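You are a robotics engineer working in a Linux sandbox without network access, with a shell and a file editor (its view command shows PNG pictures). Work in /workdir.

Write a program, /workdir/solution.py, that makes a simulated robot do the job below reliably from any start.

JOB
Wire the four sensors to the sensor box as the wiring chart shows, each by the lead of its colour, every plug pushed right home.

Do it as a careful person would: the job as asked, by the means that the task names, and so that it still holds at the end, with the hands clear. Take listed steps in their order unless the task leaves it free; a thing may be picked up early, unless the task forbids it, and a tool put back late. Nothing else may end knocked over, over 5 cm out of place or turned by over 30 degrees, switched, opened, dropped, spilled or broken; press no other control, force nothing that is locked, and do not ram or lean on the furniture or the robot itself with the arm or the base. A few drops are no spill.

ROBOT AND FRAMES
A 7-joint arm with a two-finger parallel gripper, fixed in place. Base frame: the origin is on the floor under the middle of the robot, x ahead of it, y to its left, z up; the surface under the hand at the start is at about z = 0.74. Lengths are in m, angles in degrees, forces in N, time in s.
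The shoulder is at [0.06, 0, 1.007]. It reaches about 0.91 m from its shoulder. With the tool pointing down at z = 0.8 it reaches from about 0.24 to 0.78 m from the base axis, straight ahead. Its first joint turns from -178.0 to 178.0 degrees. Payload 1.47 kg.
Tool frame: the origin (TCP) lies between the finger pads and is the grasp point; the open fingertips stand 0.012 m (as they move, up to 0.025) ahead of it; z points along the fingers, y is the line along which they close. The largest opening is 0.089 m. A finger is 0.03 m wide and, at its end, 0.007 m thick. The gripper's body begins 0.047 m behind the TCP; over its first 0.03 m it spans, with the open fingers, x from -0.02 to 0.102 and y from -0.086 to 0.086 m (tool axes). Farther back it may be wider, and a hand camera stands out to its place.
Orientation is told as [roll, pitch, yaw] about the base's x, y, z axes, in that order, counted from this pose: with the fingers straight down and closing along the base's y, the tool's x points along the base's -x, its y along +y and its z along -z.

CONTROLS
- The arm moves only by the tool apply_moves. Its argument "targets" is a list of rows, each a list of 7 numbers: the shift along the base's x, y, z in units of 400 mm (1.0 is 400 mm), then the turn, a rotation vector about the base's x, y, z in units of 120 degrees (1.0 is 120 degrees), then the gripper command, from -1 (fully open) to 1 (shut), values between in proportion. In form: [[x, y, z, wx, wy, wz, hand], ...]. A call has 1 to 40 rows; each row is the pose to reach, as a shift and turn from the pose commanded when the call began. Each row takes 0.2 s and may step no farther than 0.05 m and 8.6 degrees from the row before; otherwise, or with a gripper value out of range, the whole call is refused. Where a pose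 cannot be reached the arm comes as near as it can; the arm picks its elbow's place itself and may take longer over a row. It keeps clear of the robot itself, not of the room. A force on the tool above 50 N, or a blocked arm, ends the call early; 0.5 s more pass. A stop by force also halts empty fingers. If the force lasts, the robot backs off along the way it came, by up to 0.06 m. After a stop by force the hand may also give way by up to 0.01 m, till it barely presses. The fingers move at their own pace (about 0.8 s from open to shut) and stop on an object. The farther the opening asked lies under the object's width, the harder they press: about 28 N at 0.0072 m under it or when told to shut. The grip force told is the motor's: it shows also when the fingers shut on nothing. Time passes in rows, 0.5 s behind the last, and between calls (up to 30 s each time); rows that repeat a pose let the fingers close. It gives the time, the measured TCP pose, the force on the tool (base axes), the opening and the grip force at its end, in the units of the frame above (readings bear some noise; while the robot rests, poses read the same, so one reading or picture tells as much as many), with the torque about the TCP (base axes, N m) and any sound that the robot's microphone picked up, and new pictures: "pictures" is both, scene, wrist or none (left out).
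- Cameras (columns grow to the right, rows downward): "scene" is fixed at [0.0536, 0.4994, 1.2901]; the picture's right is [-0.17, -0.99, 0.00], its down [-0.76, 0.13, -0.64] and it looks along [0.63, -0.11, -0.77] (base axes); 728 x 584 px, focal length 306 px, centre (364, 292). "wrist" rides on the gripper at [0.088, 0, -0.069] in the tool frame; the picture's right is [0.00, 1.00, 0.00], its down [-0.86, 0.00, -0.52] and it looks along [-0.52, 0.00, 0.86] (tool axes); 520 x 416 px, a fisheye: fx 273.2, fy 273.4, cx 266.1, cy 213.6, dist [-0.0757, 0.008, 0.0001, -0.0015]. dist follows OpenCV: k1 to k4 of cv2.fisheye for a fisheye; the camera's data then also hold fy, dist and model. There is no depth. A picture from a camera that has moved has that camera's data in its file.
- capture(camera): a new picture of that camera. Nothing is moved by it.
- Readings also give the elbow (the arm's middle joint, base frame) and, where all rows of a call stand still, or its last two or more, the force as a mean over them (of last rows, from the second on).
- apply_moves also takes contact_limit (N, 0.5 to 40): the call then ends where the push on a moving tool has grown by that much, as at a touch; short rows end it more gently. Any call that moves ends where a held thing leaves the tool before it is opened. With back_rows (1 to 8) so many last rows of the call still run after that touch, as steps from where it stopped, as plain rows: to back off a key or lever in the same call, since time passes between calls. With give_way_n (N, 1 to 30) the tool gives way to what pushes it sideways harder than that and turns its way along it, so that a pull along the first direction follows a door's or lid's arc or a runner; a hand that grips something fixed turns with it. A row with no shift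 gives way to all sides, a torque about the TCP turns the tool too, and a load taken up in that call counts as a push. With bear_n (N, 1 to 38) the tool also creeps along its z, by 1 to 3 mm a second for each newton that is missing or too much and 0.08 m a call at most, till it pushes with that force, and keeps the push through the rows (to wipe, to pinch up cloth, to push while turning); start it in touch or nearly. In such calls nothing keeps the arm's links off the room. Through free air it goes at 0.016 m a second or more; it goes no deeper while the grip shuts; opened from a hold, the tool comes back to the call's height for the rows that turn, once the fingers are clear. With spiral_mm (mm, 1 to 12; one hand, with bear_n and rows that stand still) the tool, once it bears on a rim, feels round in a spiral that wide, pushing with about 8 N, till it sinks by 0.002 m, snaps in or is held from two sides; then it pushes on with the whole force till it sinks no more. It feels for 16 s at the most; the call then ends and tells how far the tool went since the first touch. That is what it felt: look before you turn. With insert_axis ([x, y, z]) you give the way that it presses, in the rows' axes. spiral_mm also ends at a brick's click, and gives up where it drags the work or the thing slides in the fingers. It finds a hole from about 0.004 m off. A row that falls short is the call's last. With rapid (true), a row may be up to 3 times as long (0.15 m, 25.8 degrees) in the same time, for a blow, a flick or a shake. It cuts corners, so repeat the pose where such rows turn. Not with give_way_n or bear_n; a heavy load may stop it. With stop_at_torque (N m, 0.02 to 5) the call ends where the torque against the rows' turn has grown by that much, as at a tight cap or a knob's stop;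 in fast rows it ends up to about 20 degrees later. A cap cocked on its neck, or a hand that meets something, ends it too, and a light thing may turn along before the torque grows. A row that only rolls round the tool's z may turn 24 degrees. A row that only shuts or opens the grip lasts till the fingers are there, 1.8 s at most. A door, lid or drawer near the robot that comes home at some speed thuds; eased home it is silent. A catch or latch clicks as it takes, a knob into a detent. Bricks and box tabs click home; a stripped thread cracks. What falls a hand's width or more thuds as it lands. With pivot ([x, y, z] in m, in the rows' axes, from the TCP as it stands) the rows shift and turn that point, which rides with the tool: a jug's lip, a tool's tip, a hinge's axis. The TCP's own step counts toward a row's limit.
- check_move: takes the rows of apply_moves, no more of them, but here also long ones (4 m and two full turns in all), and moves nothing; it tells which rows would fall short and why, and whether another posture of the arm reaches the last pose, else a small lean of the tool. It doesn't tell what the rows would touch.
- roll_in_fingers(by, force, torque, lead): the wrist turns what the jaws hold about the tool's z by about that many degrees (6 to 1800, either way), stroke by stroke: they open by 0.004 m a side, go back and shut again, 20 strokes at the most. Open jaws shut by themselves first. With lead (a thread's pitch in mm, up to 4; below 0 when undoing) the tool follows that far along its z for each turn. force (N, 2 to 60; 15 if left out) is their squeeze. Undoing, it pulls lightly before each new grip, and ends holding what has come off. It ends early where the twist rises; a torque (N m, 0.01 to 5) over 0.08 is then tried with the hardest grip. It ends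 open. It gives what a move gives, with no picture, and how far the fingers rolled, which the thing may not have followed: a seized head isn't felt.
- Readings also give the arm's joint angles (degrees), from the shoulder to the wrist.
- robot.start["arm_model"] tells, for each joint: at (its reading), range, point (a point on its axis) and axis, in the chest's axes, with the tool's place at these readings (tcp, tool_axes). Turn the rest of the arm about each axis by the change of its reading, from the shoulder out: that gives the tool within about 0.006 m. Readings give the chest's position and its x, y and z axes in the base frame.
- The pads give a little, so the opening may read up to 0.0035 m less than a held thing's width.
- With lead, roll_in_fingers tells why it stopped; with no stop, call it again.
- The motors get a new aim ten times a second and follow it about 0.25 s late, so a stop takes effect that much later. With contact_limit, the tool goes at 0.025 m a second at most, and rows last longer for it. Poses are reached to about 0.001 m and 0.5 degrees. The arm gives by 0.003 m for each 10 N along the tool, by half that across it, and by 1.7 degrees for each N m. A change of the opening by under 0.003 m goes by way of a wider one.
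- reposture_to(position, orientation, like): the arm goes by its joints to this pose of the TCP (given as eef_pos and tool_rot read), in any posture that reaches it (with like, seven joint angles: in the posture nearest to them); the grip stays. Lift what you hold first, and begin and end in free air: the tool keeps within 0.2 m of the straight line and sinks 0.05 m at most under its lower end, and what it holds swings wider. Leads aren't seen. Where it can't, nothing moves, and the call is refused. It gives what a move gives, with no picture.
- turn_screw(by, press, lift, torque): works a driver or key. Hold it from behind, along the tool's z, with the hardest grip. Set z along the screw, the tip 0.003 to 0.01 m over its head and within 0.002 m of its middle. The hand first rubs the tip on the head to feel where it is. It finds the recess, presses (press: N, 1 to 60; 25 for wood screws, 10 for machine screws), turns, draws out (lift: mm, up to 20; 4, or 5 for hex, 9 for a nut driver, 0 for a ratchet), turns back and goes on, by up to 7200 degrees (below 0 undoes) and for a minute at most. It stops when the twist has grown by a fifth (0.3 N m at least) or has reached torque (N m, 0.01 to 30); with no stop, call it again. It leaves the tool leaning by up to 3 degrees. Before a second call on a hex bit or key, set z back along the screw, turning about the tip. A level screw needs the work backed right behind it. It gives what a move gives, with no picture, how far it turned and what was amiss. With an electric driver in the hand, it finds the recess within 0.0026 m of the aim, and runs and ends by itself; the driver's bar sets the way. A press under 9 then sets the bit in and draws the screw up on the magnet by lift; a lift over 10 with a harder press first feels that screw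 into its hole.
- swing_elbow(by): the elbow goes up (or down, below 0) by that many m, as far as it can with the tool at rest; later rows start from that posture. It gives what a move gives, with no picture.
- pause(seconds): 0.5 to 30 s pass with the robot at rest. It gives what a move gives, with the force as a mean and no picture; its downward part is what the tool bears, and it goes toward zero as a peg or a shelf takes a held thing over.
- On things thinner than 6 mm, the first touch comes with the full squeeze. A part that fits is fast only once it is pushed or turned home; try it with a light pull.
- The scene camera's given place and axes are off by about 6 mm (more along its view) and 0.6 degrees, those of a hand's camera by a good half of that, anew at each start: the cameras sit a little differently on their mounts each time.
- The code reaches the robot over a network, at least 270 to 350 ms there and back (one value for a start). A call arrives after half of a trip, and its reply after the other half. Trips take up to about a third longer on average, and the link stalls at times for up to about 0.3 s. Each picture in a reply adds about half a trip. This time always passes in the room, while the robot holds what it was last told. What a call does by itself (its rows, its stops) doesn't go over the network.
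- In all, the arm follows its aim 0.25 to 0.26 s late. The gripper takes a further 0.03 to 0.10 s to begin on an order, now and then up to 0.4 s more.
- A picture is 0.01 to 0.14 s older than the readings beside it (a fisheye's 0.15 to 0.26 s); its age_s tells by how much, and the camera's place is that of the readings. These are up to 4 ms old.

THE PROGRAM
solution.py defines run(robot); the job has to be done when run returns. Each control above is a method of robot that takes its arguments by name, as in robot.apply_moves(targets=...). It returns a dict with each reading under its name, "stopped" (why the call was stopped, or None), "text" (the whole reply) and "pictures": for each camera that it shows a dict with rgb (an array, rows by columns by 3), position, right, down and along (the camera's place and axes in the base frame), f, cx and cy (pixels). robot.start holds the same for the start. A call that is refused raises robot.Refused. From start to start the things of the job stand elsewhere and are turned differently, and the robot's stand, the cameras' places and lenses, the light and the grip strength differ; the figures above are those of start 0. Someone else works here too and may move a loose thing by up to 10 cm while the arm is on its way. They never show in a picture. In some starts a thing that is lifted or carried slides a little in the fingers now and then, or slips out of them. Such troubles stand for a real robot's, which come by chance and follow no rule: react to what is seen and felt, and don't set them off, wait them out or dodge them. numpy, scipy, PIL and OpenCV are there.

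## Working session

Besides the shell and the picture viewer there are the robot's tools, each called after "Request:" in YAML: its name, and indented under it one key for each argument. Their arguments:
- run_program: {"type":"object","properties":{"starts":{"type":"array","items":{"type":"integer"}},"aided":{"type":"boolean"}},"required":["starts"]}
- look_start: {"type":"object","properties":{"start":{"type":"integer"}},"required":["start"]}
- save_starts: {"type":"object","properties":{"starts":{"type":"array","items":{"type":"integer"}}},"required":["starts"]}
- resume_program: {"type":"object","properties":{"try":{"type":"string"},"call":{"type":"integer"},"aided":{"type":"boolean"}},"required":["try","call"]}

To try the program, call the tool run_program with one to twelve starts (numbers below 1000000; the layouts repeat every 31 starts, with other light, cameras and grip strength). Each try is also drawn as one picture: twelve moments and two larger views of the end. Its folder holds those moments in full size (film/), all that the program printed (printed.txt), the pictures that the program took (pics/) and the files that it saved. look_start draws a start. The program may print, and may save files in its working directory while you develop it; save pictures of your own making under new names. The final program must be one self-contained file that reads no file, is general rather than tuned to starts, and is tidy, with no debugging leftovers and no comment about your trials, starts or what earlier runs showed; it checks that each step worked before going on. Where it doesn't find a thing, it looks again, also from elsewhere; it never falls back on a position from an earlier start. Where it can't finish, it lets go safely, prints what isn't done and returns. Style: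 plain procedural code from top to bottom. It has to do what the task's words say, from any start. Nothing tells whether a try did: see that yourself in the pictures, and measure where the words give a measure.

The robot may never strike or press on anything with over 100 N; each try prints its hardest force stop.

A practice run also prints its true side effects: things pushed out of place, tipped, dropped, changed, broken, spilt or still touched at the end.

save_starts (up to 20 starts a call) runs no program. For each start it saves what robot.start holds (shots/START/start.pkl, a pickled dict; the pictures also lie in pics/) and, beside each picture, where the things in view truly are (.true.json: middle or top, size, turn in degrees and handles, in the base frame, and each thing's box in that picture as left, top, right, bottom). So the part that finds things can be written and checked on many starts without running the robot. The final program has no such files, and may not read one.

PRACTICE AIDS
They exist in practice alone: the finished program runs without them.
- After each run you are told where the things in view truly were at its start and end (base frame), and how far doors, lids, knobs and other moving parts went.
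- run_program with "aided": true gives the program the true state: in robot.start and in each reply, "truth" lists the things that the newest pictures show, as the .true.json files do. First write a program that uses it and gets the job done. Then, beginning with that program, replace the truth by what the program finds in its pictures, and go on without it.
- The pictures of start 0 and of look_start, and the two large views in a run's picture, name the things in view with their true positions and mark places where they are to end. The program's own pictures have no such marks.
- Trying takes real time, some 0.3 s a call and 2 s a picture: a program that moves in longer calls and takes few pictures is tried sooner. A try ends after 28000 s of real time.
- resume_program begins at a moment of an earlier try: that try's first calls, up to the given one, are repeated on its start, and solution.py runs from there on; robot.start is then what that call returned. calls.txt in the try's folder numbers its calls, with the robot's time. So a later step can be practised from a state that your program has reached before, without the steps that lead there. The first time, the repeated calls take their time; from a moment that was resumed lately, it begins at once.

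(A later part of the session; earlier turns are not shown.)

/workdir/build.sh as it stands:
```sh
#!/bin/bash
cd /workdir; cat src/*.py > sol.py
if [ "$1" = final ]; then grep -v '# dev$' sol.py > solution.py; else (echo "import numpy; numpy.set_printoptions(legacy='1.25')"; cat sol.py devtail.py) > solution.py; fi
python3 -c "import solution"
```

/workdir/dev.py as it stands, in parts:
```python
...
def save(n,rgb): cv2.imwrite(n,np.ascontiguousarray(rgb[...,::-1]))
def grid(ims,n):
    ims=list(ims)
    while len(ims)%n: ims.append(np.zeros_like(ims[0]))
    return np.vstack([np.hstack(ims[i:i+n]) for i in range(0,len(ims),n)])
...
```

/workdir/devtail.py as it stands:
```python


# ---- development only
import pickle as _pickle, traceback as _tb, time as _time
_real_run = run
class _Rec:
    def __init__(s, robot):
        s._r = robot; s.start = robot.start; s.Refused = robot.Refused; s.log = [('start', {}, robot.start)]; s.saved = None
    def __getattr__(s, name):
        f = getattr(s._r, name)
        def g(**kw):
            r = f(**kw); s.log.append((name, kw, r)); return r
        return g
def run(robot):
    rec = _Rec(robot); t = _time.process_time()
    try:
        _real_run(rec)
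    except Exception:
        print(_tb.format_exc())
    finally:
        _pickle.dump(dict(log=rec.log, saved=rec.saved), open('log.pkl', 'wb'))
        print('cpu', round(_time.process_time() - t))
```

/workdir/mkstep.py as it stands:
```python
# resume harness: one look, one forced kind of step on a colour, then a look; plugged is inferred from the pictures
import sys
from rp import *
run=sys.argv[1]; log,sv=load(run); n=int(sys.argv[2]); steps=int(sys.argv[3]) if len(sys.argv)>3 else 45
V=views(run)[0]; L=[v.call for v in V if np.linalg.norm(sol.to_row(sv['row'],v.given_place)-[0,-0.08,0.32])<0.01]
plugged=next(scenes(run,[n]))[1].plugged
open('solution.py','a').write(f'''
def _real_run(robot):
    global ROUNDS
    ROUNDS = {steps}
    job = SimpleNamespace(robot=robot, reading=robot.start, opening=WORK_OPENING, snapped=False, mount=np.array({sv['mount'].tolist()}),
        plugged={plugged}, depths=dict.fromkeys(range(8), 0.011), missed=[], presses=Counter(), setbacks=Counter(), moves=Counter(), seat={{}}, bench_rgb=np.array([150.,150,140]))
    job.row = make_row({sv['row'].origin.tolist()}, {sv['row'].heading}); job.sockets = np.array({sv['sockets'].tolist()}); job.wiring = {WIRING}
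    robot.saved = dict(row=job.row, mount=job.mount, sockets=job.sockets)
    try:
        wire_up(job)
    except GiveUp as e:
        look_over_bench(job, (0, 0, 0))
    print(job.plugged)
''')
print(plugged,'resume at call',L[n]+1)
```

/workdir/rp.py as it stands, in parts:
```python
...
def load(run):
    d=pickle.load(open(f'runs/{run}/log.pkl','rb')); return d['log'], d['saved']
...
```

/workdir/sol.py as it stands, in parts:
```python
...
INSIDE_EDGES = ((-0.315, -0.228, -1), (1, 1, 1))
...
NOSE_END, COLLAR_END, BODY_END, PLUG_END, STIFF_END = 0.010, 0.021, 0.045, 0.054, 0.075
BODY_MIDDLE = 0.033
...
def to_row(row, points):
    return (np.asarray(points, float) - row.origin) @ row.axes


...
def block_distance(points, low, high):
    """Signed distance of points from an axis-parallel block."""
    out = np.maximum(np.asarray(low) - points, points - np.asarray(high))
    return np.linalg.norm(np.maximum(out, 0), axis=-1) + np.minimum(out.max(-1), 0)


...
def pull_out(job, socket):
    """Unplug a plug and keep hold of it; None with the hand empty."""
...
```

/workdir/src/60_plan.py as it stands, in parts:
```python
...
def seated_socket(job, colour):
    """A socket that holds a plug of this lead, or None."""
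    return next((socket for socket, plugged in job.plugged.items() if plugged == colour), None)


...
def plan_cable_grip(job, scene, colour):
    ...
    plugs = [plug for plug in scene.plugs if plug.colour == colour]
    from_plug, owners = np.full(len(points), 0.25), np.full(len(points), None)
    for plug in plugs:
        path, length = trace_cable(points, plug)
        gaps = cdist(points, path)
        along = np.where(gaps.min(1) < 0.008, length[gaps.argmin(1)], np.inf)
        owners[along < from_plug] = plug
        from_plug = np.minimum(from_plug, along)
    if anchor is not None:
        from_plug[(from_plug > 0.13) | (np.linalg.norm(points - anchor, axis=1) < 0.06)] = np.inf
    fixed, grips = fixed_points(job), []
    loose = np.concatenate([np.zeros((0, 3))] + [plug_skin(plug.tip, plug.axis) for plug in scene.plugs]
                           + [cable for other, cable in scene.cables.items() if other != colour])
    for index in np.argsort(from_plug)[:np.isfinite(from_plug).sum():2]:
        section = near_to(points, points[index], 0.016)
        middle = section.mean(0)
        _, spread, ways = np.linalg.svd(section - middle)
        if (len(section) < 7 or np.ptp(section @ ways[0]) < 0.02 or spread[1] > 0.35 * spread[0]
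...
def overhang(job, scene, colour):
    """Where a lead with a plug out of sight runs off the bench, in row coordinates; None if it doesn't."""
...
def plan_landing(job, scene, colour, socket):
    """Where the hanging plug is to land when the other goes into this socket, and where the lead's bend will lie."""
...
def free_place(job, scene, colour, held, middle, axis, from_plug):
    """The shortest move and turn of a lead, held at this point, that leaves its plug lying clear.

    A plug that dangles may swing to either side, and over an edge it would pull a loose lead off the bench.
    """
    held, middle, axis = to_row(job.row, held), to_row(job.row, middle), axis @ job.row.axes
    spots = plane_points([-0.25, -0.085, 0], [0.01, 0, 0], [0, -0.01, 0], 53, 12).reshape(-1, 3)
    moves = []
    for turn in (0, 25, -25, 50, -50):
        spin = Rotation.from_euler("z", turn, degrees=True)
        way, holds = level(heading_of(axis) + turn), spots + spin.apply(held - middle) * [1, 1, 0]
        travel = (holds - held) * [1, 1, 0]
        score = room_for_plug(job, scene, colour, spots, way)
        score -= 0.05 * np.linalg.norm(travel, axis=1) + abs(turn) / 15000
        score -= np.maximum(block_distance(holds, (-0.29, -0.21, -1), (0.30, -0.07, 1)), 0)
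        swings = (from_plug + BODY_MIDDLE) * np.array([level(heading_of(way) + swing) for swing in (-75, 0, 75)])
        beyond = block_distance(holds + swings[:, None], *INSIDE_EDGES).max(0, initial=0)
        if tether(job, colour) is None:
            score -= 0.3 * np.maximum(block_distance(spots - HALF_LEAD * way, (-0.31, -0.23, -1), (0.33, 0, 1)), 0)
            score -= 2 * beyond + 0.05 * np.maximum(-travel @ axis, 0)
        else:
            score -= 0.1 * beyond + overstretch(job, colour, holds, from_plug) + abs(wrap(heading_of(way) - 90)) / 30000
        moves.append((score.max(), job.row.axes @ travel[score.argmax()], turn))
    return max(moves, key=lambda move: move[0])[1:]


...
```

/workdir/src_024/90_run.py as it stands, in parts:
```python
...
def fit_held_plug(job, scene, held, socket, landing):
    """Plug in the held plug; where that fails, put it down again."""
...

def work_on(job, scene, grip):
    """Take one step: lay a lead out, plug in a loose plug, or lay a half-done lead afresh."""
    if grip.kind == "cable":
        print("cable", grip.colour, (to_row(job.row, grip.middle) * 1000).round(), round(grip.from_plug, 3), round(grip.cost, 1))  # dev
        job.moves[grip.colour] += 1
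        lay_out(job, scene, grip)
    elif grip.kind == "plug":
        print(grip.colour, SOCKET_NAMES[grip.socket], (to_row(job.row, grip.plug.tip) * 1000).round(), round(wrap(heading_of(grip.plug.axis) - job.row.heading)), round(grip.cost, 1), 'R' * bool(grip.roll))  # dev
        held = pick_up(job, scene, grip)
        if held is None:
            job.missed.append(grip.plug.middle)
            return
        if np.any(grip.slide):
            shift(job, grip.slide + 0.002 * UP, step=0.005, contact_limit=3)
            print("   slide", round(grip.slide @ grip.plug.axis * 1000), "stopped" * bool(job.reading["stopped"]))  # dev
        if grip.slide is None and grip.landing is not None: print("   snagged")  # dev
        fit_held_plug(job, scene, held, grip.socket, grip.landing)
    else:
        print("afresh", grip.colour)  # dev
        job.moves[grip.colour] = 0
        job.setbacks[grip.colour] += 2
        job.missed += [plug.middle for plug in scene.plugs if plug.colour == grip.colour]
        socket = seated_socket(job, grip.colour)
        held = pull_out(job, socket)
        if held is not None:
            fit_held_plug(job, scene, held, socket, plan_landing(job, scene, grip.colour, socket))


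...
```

View /workdir/v/a.png

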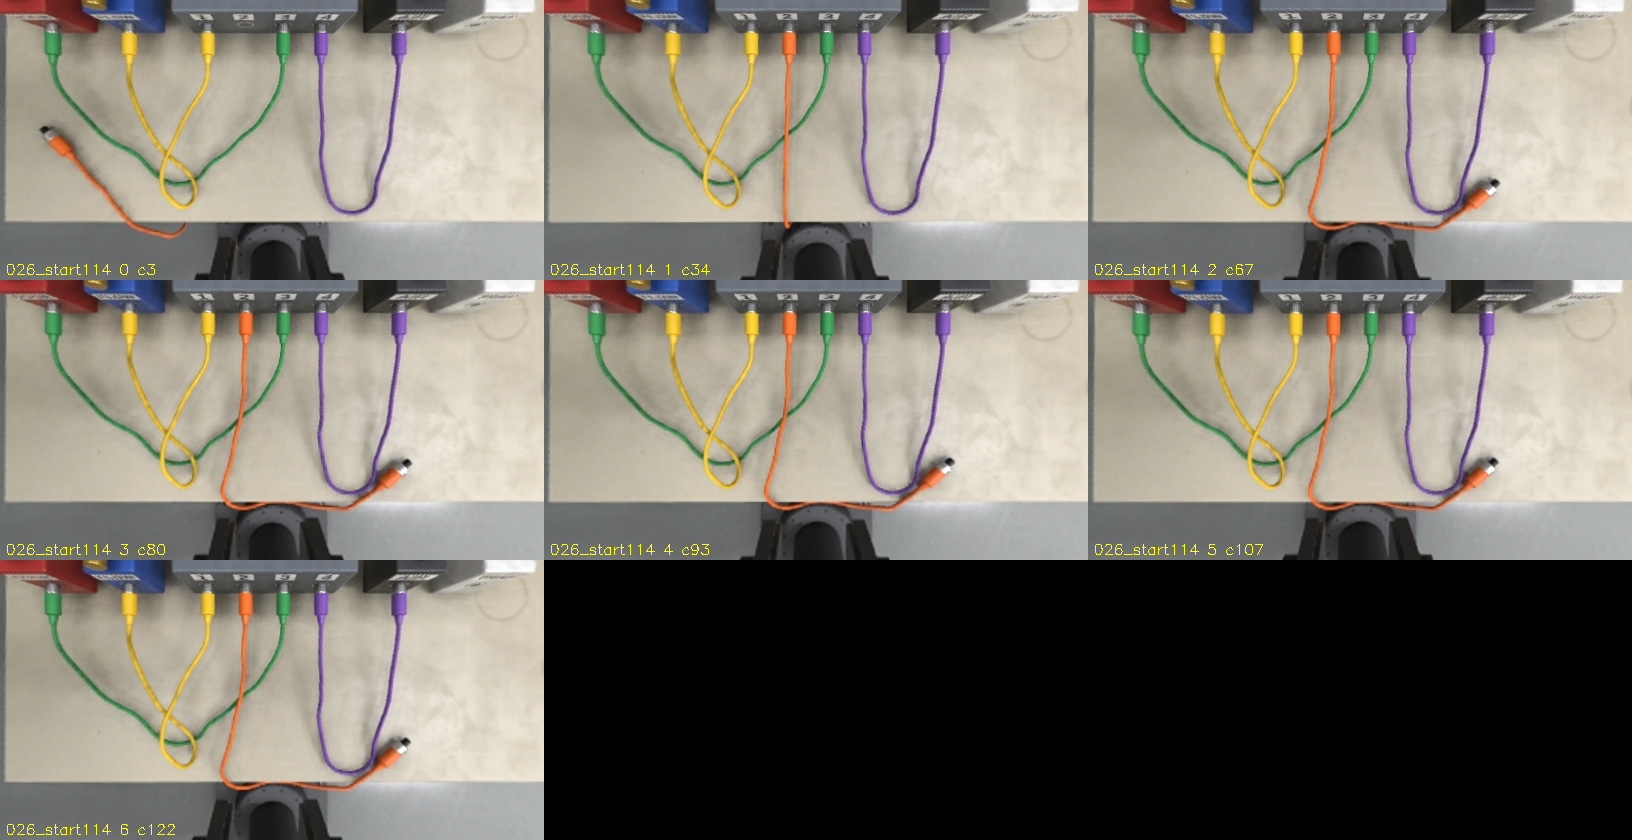

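```bash
cd /workdir && ./build.sh && python3 - <<'E'
import rp,sol,numpy as np
np.set_printoptions(legacy='1.25',suppress=True)
log,sv=rp.load('026_start114')
for i,(n,kw,r) in enumerate(log):
    if i<18 or 38<i<52:
      if 'eef_pos' in r: print(i,n,len(kw.get('targets',[])),{k:v for k,v in kw.items() if k in('contact_limit',)},str(r['stopped'])[:20],(sol.to_row(sv['row'],r['eef_pos'])*1000).round(),r['tool_rot'],r['ft_force'],r['gripper_width'],r.get('heard',''), r['time_s'])
print(open('runs/026_start114/calls.txt').read().splitlines()[:3],len(open('runs/026_start114/calls.txt').read().splitlines()))
E
```

```text
0 start 0 {} None [ 130. -251.  203.] [0.1, 19.8, -134.9] [-0.3, 0.1, -0.3] 0.0256  742.1
1 reposture_to 0 {} None [-129. -249.  205.] [-0.2, 19.9, -135.1] [0.0, 0.2, -0.7] 0.0256  745.1
2 apply_moves 4 {} None [-130. -249.  205.] [0.3, 20.1, -135.0] [0.5, -0.1, -0.1] 0.0256  746.8
3 apply_moves 8 {} None [   1. -156.  238.] [-0.3, 8.0, -134.9] [-0.8, 0.2, -0.1] 0.0256  750.3
4 apply_moves 8 {} None [ 128. -252.  204.] [0.1, 19.8, -135.1] [-0.4, 0.1, -0.2] 0.0256  753.0
5 reposture_to 0 {} None [-247. -145.  178.] [0.0, 20.0, -89.9] [-0.9, -0.5, 0.1] 0.0256  759.9
6 apply_moves 6 {} None [-252. -145.   89.] [0.0, 19.9, -89.5] [-0.2, -0.8, -0.5] 0.0256  762.7
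7 apply_moves 3 {} None [-239. -156.   66.] [0.0, 19.9, -89.5] [-0.2, -0.7, -0.3] 0.0256  764.8
8 apply_moves 2 {} None [-238. -154.   66.] [-0.1, 19.9, -89.5] [-1.0, 0.3, 0.3] 0.0256  766.1
9 apply_moves 7 {'contact_limit': 4} None [-244. -148.   43.] [0.1, 20.3, -89.5] [0.5, 0.7, -0.7] 0.0256  768.4
10 apply_moves 5 {'contact_limit': 4} stopped in row 5: th [-248. -144.   29.] [-0.1, 19.7, -89.5] [-0.4, -0.5, 0.9] 0.0256  770.6
11 apply_moves 5 {} None [-248. -144.   29.] [-0.1, 19.8, -89.5] [-0.1, -0.4, 1.4] 0.0147  772.9
12 apply_moves 26 {'contact_limit': 4} None [-132. -256.  540.] [-0.1, 44.7, -135.0] [-1.0, 0.7, -1.1] 0.0147  796.8
13 apply_moves 36 {'contact_limit': 4} None [  27. -152.  201.] [0.0, 20.2, -135.0] [0.5, -1.0, 0.9] 0.0147  831.4
14 apply_moves 7 {'contact_limit': 4} None [-19. -85. 101.] [0.0, 20.2, -135.0] [0.2, 0.3, -0.2] 0.0147  837.5
15 apply_moves 4 {} None [-22. -88. 101.] [0.2, 19.8, -134.9] [0.1, 0.2, -0.7] 0.0147  839.2
16 apply_moves 7 {'contact_limit': 6} None [-20. -44.  61.] [0.0, 20.1, -135.0] [-0.5, 0.4, 0.5] 0.0147  842.9
17 apply_moves 3 {} None [-22. -39.  62.] [0.0, 20.1, -135.0] [0.2, 1.0, -0.3] 0.0147  844.4
39 apply_moves 2 {} None [-21. -39.  99.] [0.2, 19.8, -134.5] [0.0, 0.2, 0.1] 0.0258  892.3
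40 apply_moves 2 {} None [-21. -42.  99.] [0.2, 19.8, -134.5] [0.2, -0.8, 0.5] 0.0258  893.5
41 apply_moves 7 {'contact_limit': 8} None [-21. -30.  75.] [0.0, 20.2, -135.1] [-0.2, -0.2, -0.3] 0.0258  895.8
42 apply_moves 4 {'contact_limit': 8} None [-21. -28.  61.] [0.0, 20.1, -135.1] [-0.1, -0.3, -0.1] 0.0258  897.6
43 apply_moves 5 {} None [-21. -27.  61.] [-0.2, 19.9, -135.1] [1.2, 1.2, 0.7] 0.0148  899.8
44 apply_moves 19 {'contact_limit': 30} None [-20. -63.  62.] [-0.2, 19.7, -135.1] [0.1, -0.2, 0.2] 0.0148 pop 904.5
45 apply_moves 39 {'contact_limit': 4} None [229. -34. 538.] [0.1, 45.1, -134.8] [0.3, -0.5, -0.8] 0.0148  941.0
46 apply_moves 27 {'contact_limit': 4} None [-24. -87. 102.] [-0.2, 19.9, -135.0] [-0.7, 0.1, 0.0] 0.0148  964.7
47 apply_moves 4 {} None [-20. -86. 103.] [0.3, 20.1, -134.9] [0.4, 0.2, 0.4] 0.0148  966.4
48 apply_moves 7 {'contact_limit': 6} None [-20. -44.  59.] [-0.2, 19.9, -135.1] [0.1, -0.1, 0.0] 0.0148  970.1
49 apply_moves 3 {} None [-21. -41.  61.] [-0.1, 19.9, -135.1] [0.5, -0.1, -1.2] 0.0148  971.6
50 apply_moves 2 {} None [-22. -40.  62.] [-0.1, 19.9, -135.1] [-0.7, -0.2, -0.2] 0.0148  972.8
51 apply_moves 2 {} None [-20. -41.  62.] [-0.2, 19.9, -135.1] [-0.1, 0.7, -0.3] 0.0148  974.3
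['1 3.5 s reposture_to', '2 5.7 s apply_moves', '3 9.4 s apply_moves'] 344
```

```bash
cd /workdir && cat > mkplay.py <<'E'
# replay calls A..B of a run in pieces with scene pictures
import rp,sys
log,sv=rp.load(sys.argv[1]); a,b,n=map(int,sys.argv[2:5])
calls=[(m,kw) for m,kw,r in log[a:b+1]]
open('solution.py','a').write(f'''
def _real_run(robot):
    for n,kw in {calls!r}:
        T=np.array(kw["targets"]); p0=np.zeros(3); R0=Rotation.identity()
        for k in range(0,len(T),{n}):
            part=T[k:k+{n}].copy(); R=Rotation.from_rotvec(part[:,3:6]*120,degrees=True); p=part[-1,:3].copy()
            part[:,:3]-=p0; part[:,3:6]=(R*R0.inv()).as_rotvec(degrees=True)/120; p0=p; R0=R[len(part)-1]
            robot.apply_moves(**{{**kw,"targets":part.tolist(),"pictures":"scene"}})
''')
E
./build.sh; python3 mkplay.py 026_start114 12 14 5
```

```text
(no output)
```

Request:
resume_program:
  try: "026_start114"
  call: 232

```text
start 114: the program ran to its end; ended at 852 s after 16 calls; force stops 0; side effects: st orange lead b is still touched; picture: runs/027_start114/film.png
truly, at the start (base frame, m): green lead middle [0.558, 0.286, 0.743]; green plug middle [0.45, 0.356, 0.747], turned -134.0 degrees; green plug middle [0.481, 0.39, 0.747], turned 48.0 degrees; yellow lead middle [0.434, 0.32, 0.743]; yellow plug middle [0.386, 0.41, 0.747], turned 52.0 degrees; yellow plug middle [0.415, 0.446, 0.747], turned 51.0 degrees; purple lead middle [0.172, 0.57, 0.743]; purple plug middle [0.23, 0.456, 0.747], turned 39.0 degrees; purple plug middle [0.267, 0.484, 0.747], turned 40.0 degrees; orange lead middle [0.247, 0.603, 0.743]; orange plug middle [0.326, 0.503, 0.747], turned 51.0 degrees; orange plug middle [0.357, 0.537, 0.747],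 turned 50.0 degrees
truly, at the end (base frame, m): green lead middle [0.294, 0.5, 0.761]; green plug middle [0.278, 0.667, 0.78], turned -32.0 degrees; green plug middle [0.459, 0.486, 0.78], turned -28.0 degrees; yellow lead middle [0.293, 0.495, 0.782]; yellow plug middle [0.4, 0.545, 0.78], turned 116.0 degrees; yellow plug middle [0.338, 0.607, 0.78], turned 135.0 degrees; purple lead middle [0.431, 0.339, 0.761]; purple plug middle [0.55, 0.395, 0.78], turned -44.0 degrees; purple plug middle [0.489, 0.456, 0.78], turned 19.0 degrees; orange lead middle [0.293, 0.368, 0.69]; orange plug middle [0.275, 0.374, 0.484], turned -33.0 degrees; orange plug middle [0.391, 0.471, 0.82], turned -45.0 degrees; wiring chart middle [0.661, 0.65, 0.873], turned -47.0 degrees; blue case middle [0.679, 0.148, 0.748], turned -42.0 degrees
cpu 0
```

```bash
cd /workdir && python3 - <<'E'
import glob,cv2,numpy as np
from dev import *
fs=sorted(glob.glob('runs/027_start114/pics/*scene.png'))
ims=[cv2.imread(f)[...,::-1] for f in fs]; print(len(ims))
save('v/a.png',grid([cv2.resize(im[70:370,170:360],None,fx=1.65,fy=1.65,interpolation=cv2.INTER_CUBIC) for im in ims[-11:-1]],5))
E
```

```text
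16
```

View /workdir/v/a.png

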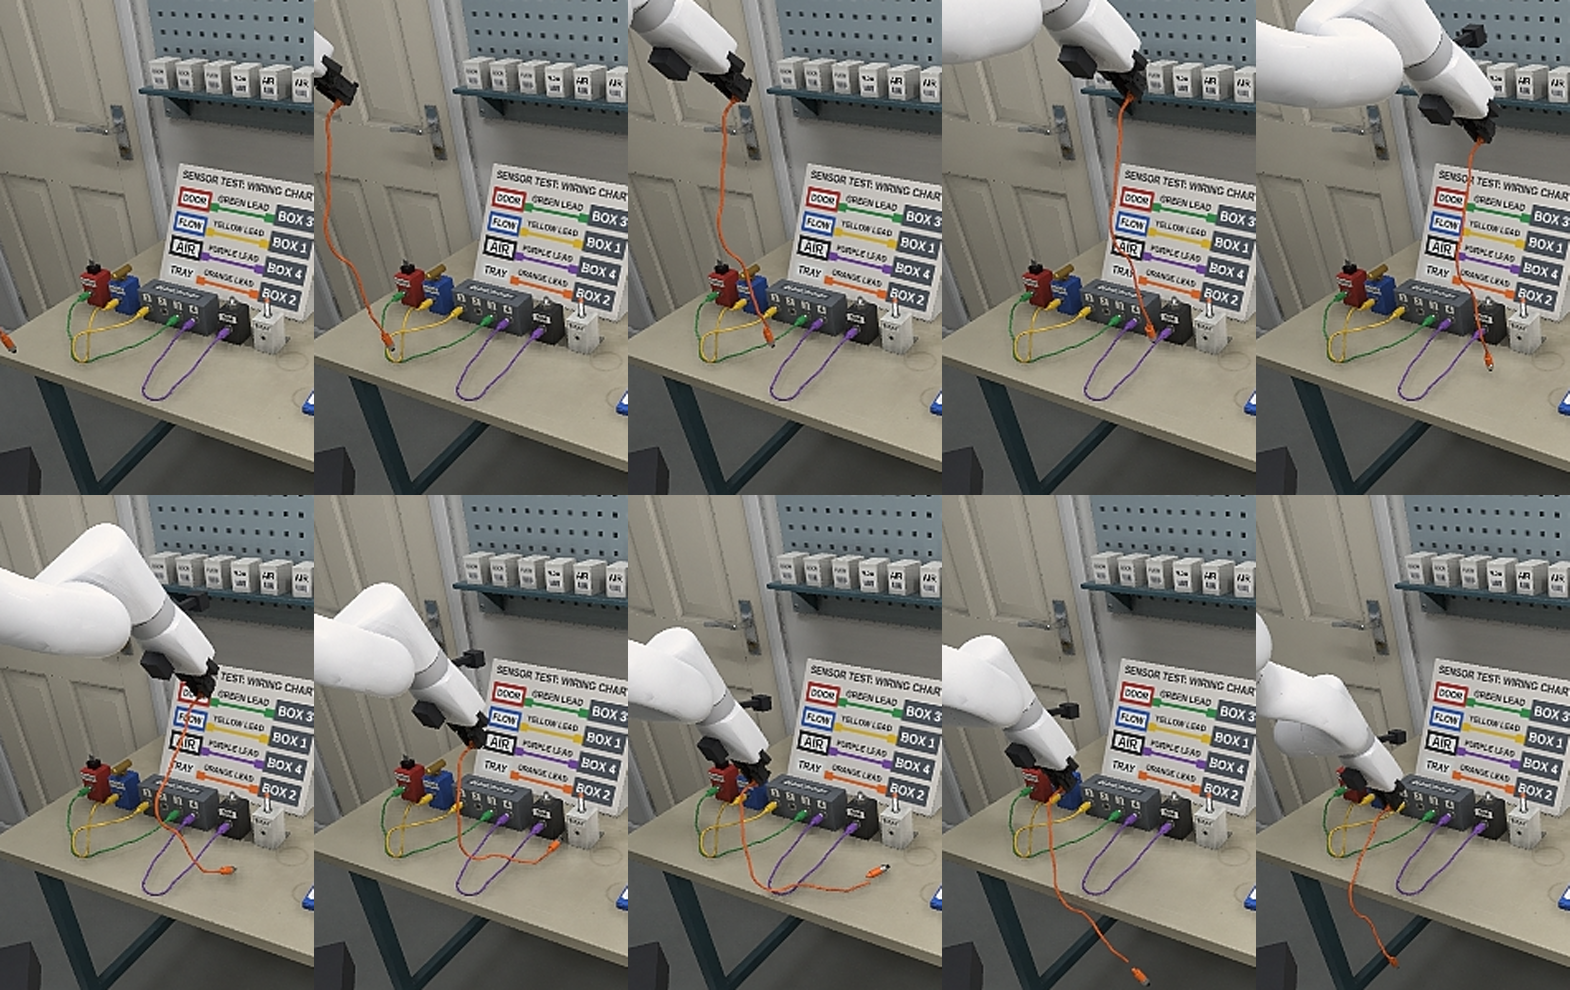

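```bash
cd /workdir && cat > ed.py <<'E'
def sub(f,a,b):
    f='src/'+f; s=open(f).read(); assert s.count(a)==1,(f,a,s.count(a)); open(f,'w').write(s.replace(a,b))
E
python3 - <<'E'
from ed import sub
sub('90_run.py','''        print("afresh", grip.colour)  # dev
        job.moves[grip.colour] = 0
        job.setbacks[grip.colour] += 2
        job.missed += [plug.middle for plug in scene.plugs if plug.colour == grip.colour]
        socket = seated_socket(job, grip.colour)
        held = pull_out(job, socket)
        if held is not None:
            fit_held_plug(job, scene, held, socket, plan_landing(job, scene, grip.colour, socket))
''','''        print("afresh", grip.colour)  # dev
        lay_afresh(job, scene, grip.colour)
''')
sub('90_run.py','''def work_on(job, scene, grip):''','''def lay_afresh(job, scene, colour):
    """Unplug a half-done lead and land its loose plug anew; the other way round if it swung off the bench."""
    job.moves[colour] = 0
    job.setbacks[colour] += 2
    job.missed += [plug.middle for plug in scene.plugs if plug.colour == colour]
    socket = seated_socket(job, colour)
    target = socket if overhang(job, scene, colour) is None else sum(job.wiring[colour]) - socket
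    landing = plan_landing(job, scene, colour, target)
    held = pull_out(job, socket)
    if held is not None:
        fit_held_plug(job, scene, held, target, landing)


def work_on(job, scene, grip):''')
sub('60_plan.py','''    if anchor is not None:
        from_plug[(from_plug > 0.13)''','''    from_plug[block_distance(to_row(job.row, points), *INSIDE_EDGES) > 0.008] = np.inf
    if anchor is not None:
        from_plug[(from_plug > 0.13)''')
E
./build.sh && python3 mkstep.py 026_start114 1 4
```

```text
{0: 'green', 4: 'green', 1: 'yellow', 2: 'yellow', 6: 'purple', 5: 'purple', 3: 'orange'} resume at call 35
```

Request:
resume_program:
  try: "026_start114"
  call: 256

```text
start 114: the program ran to its end; ended at 1386 s after 239 calls; force stops 0; side effects: none; picture: runs/028_start114/film.png
truly, at the start (base frame, m): green lead middle [0.558, 0.286, 0.743]; green plug middle [0.45, 0.356, 0.747], turned -134.0 degrees; green plug middle [0.481, 0.39, 0.747], turned 48.0 degrees; yellow lead middle [0.434, 0.32, 0.743]; yellow plug middle [0.386, 0.41, 0.747], turned 52.0 degrees; yellow plug middle [0.415, 0.446, 0.747], turned 51.0 degrees; purple lead middle [0.172, 0.57, 0.743]; purple plug middle [0.23, 0.456, 0.747], turned 39.0 degrees; purple plug middle [0.267, 0.484, 0.747], turned 40.0 degrees; orange lead middle [0.247, 0.603, 0.743]; orange plug middle [0.326, 0.503, 0.747], turned 51.0 degrees; orange plug middle [0.357, 0.537, 0.747], turned 50.0 degrees
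truly, at the end (base frame, m): green lead middle [0.294, 0.5, 0.76]; green plug middle [0.278, 0.667, 0.78], turned 24.0 degrees; green plug middle [0.459, 0.486, 0.78], turned -138.0 degrees; yellow lead middle [0.303, 0.484, 0.774]; yellow plug middle [0.4, 0.545, 0.78], turned 163.0 degrees; yellow plug middle [0.338, 0.606, 0.779], turned 139.0 degrees; purple lead middle [0.432, 0.338, 0.761]; purple plug middle [0.55, 0.394, 0.78], turned -40.0 degrees; purple plug middle [0.489, 0.456, 0.78], turned 28.0 degrees; orange lead middle [0.442, 0.353, 0.772]; orange plug middle [0.429, 0.515, 0.78], turned -45.0 degrees; orange plug middle [0.61, 0.335, 0.78], turned -46.0 degrees; blue case middle [0.679, 0.148, 0.748], turned -42.0 degrees; orange case middle [0.764, 0.233, 0.748], turned -49.0 degrees
truly, parts that move: brown mailer left inner wall turns from 90 (shut) to 0 (open) degrees: -0 at the start, -0 to -0 on the way, -0 at the end; brown mailer left wall top turns from 90 (shut) to 0 (open) degrees: -0 at the start, -0 to -0 on the way, -0 at the end
0 afresh orange
   pulled [ -0.1 -24.3  -1. ] 0.0148
   edge [ -29. -246.] True
1 orange BOX 2 [109. -17.   9.] 2 1.4 
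   peck 0 -1.2
2 press [0, 1, 2, 3, 4, 5, 6, 7] []
   press 1 [-0.4  0.5 -2.6] 11.2 False
3 {0: 'green', 4: 'green', 1: 'yellow', 2: 'yellow', 6: 'purple', 5: 'purple', 7: 'orange', 3: 'orange'}
cpu 15
```

```bash
cd /workdir && ./build.sh && python3 mkstep.py 024_start114 6 4
```

```text
{0: 'green', 4: 'green', 1: 'yellow', 2: 'yellow', 6: 'purple', 5: 'purple'} resume at call 188
```

Request:
resume_program:
  try: "024_start114"
  call: 188

```text
start 114: the program ran to its end; ended at 1165 s after 235 calls; force stops 0; side effects: none; picture: runs/029_start114/film.png
truly, at the start (base frame, m): green lead middle [0.558, 0.286, 0.743]; green plug middle [0.45, 0.356, 0.747], turned -134.0 degrees; green plug middle [0.481, 0.39, 0.747], turned 48.0 degrees; yellow lead middle [0.434, 0.32, 0.743]; yellow plug middle [0.386, 0.41, 0.747], turned 52.0 degrees; yellow plug middle [0.415, 0.446, 0.747], turned 51.0 degrees; purple lead middle [0.172, 0.57, 0.743]; purple plug middle [0.23, 0.456, 0.747], turned 39.0 degrees; purple plug middle [0.267, 0.484, 0.747], turned 40.0 degrees; orange lead middle [0.247, 0.603, 0.743]; orange plug middle [0.326, 0.503, 0.747], turned 51.0 degrees; orange plug middle [0.357, 0.537, 0.747], turned 50.0 degrees
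truly, at the end (base frame, m): green lead middle [0.293, 0.501, 0.76]; green plug middle [0.278, 0.667, 0.78], turned 80.0 degrees; green plug middle [0.459, 0.486, 0.78], turned -136.0 degrees; yellow lead middle [0.302, 0.486, 0.775]; yellow plug middle [0.4, 0.545, 0.78], turned 156.0 degrees; yellow plug middle [0.338, 0.606, 0.779], turned 139.0 degrees; purple lead middle [0.431, 0.34, 0.758]; purple plug middle [0.55, 0.394, 0.78], turned -41.0 degrees; purple plug middle [0.489, 0.456, 0.78], turned 26.0 degrees; orange lead middle [0.452, 0.355, 0.77]; orange plug middle [0.61, 0.335, 0.78], turned 134.0 degrees; orange plug middle [0.429, 0.515, 0.78], turned 135.0 degrees; blue case middle [0.679, 0.148, 0.748], turned -42.0 degrees; orange case middle [0.764, 0.233, 0.748], turned -49.0 degrees
truly, parts that move: brown mailer left inner wall turns from 90 (shut) to 0 (open) degrees: -0 at the start, -0 to -0 on the way, -0 at the end; brown mailer left wall top turns from 90 (shut) to 0 (open) degrees: -0 at the start, -0 to -0 on the way, -0 at the end
0 cable orange [-171. -105.    5.] 0.054 2.4
   aside [127. -32.   0.] -50
1 orange TRAY [ -28. -244.    8.] 172 0.0 
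2 orange BOX 2 [150. -70.   7.] 78 0.0 
3 press [0, 1, 2, 3, 4, 5, 6, 7] []
   press 1 [-0.8  3.2 -1.2] 11.3 False
{0: 'green', 4: 'green', 1: 'yellow', 2: 'yellow', 6: 'purple', 5: 'purple', 7: 'orange', 3: 'orange'}
cpu 24
```

```bash
cd /workdir && python3 - <<'E'
from ed import sub
sub('60_plan.py','swings = (from_plug + BODY_MIDDLE) * np.array','swings = (from_plug + BODY_END) * np.array')
sub('60_plan.py','score -= 2 * beyond + 0.05 * np.maximum(-travel @ axis, 0)','score -= 2 * beyond + 0.01 * max(-way[1], 0) + 0.05 * np.maximum(-travel @ axis, 0)')
E
./build.sh && cp -r src src_030
```

```text
(no output)
```

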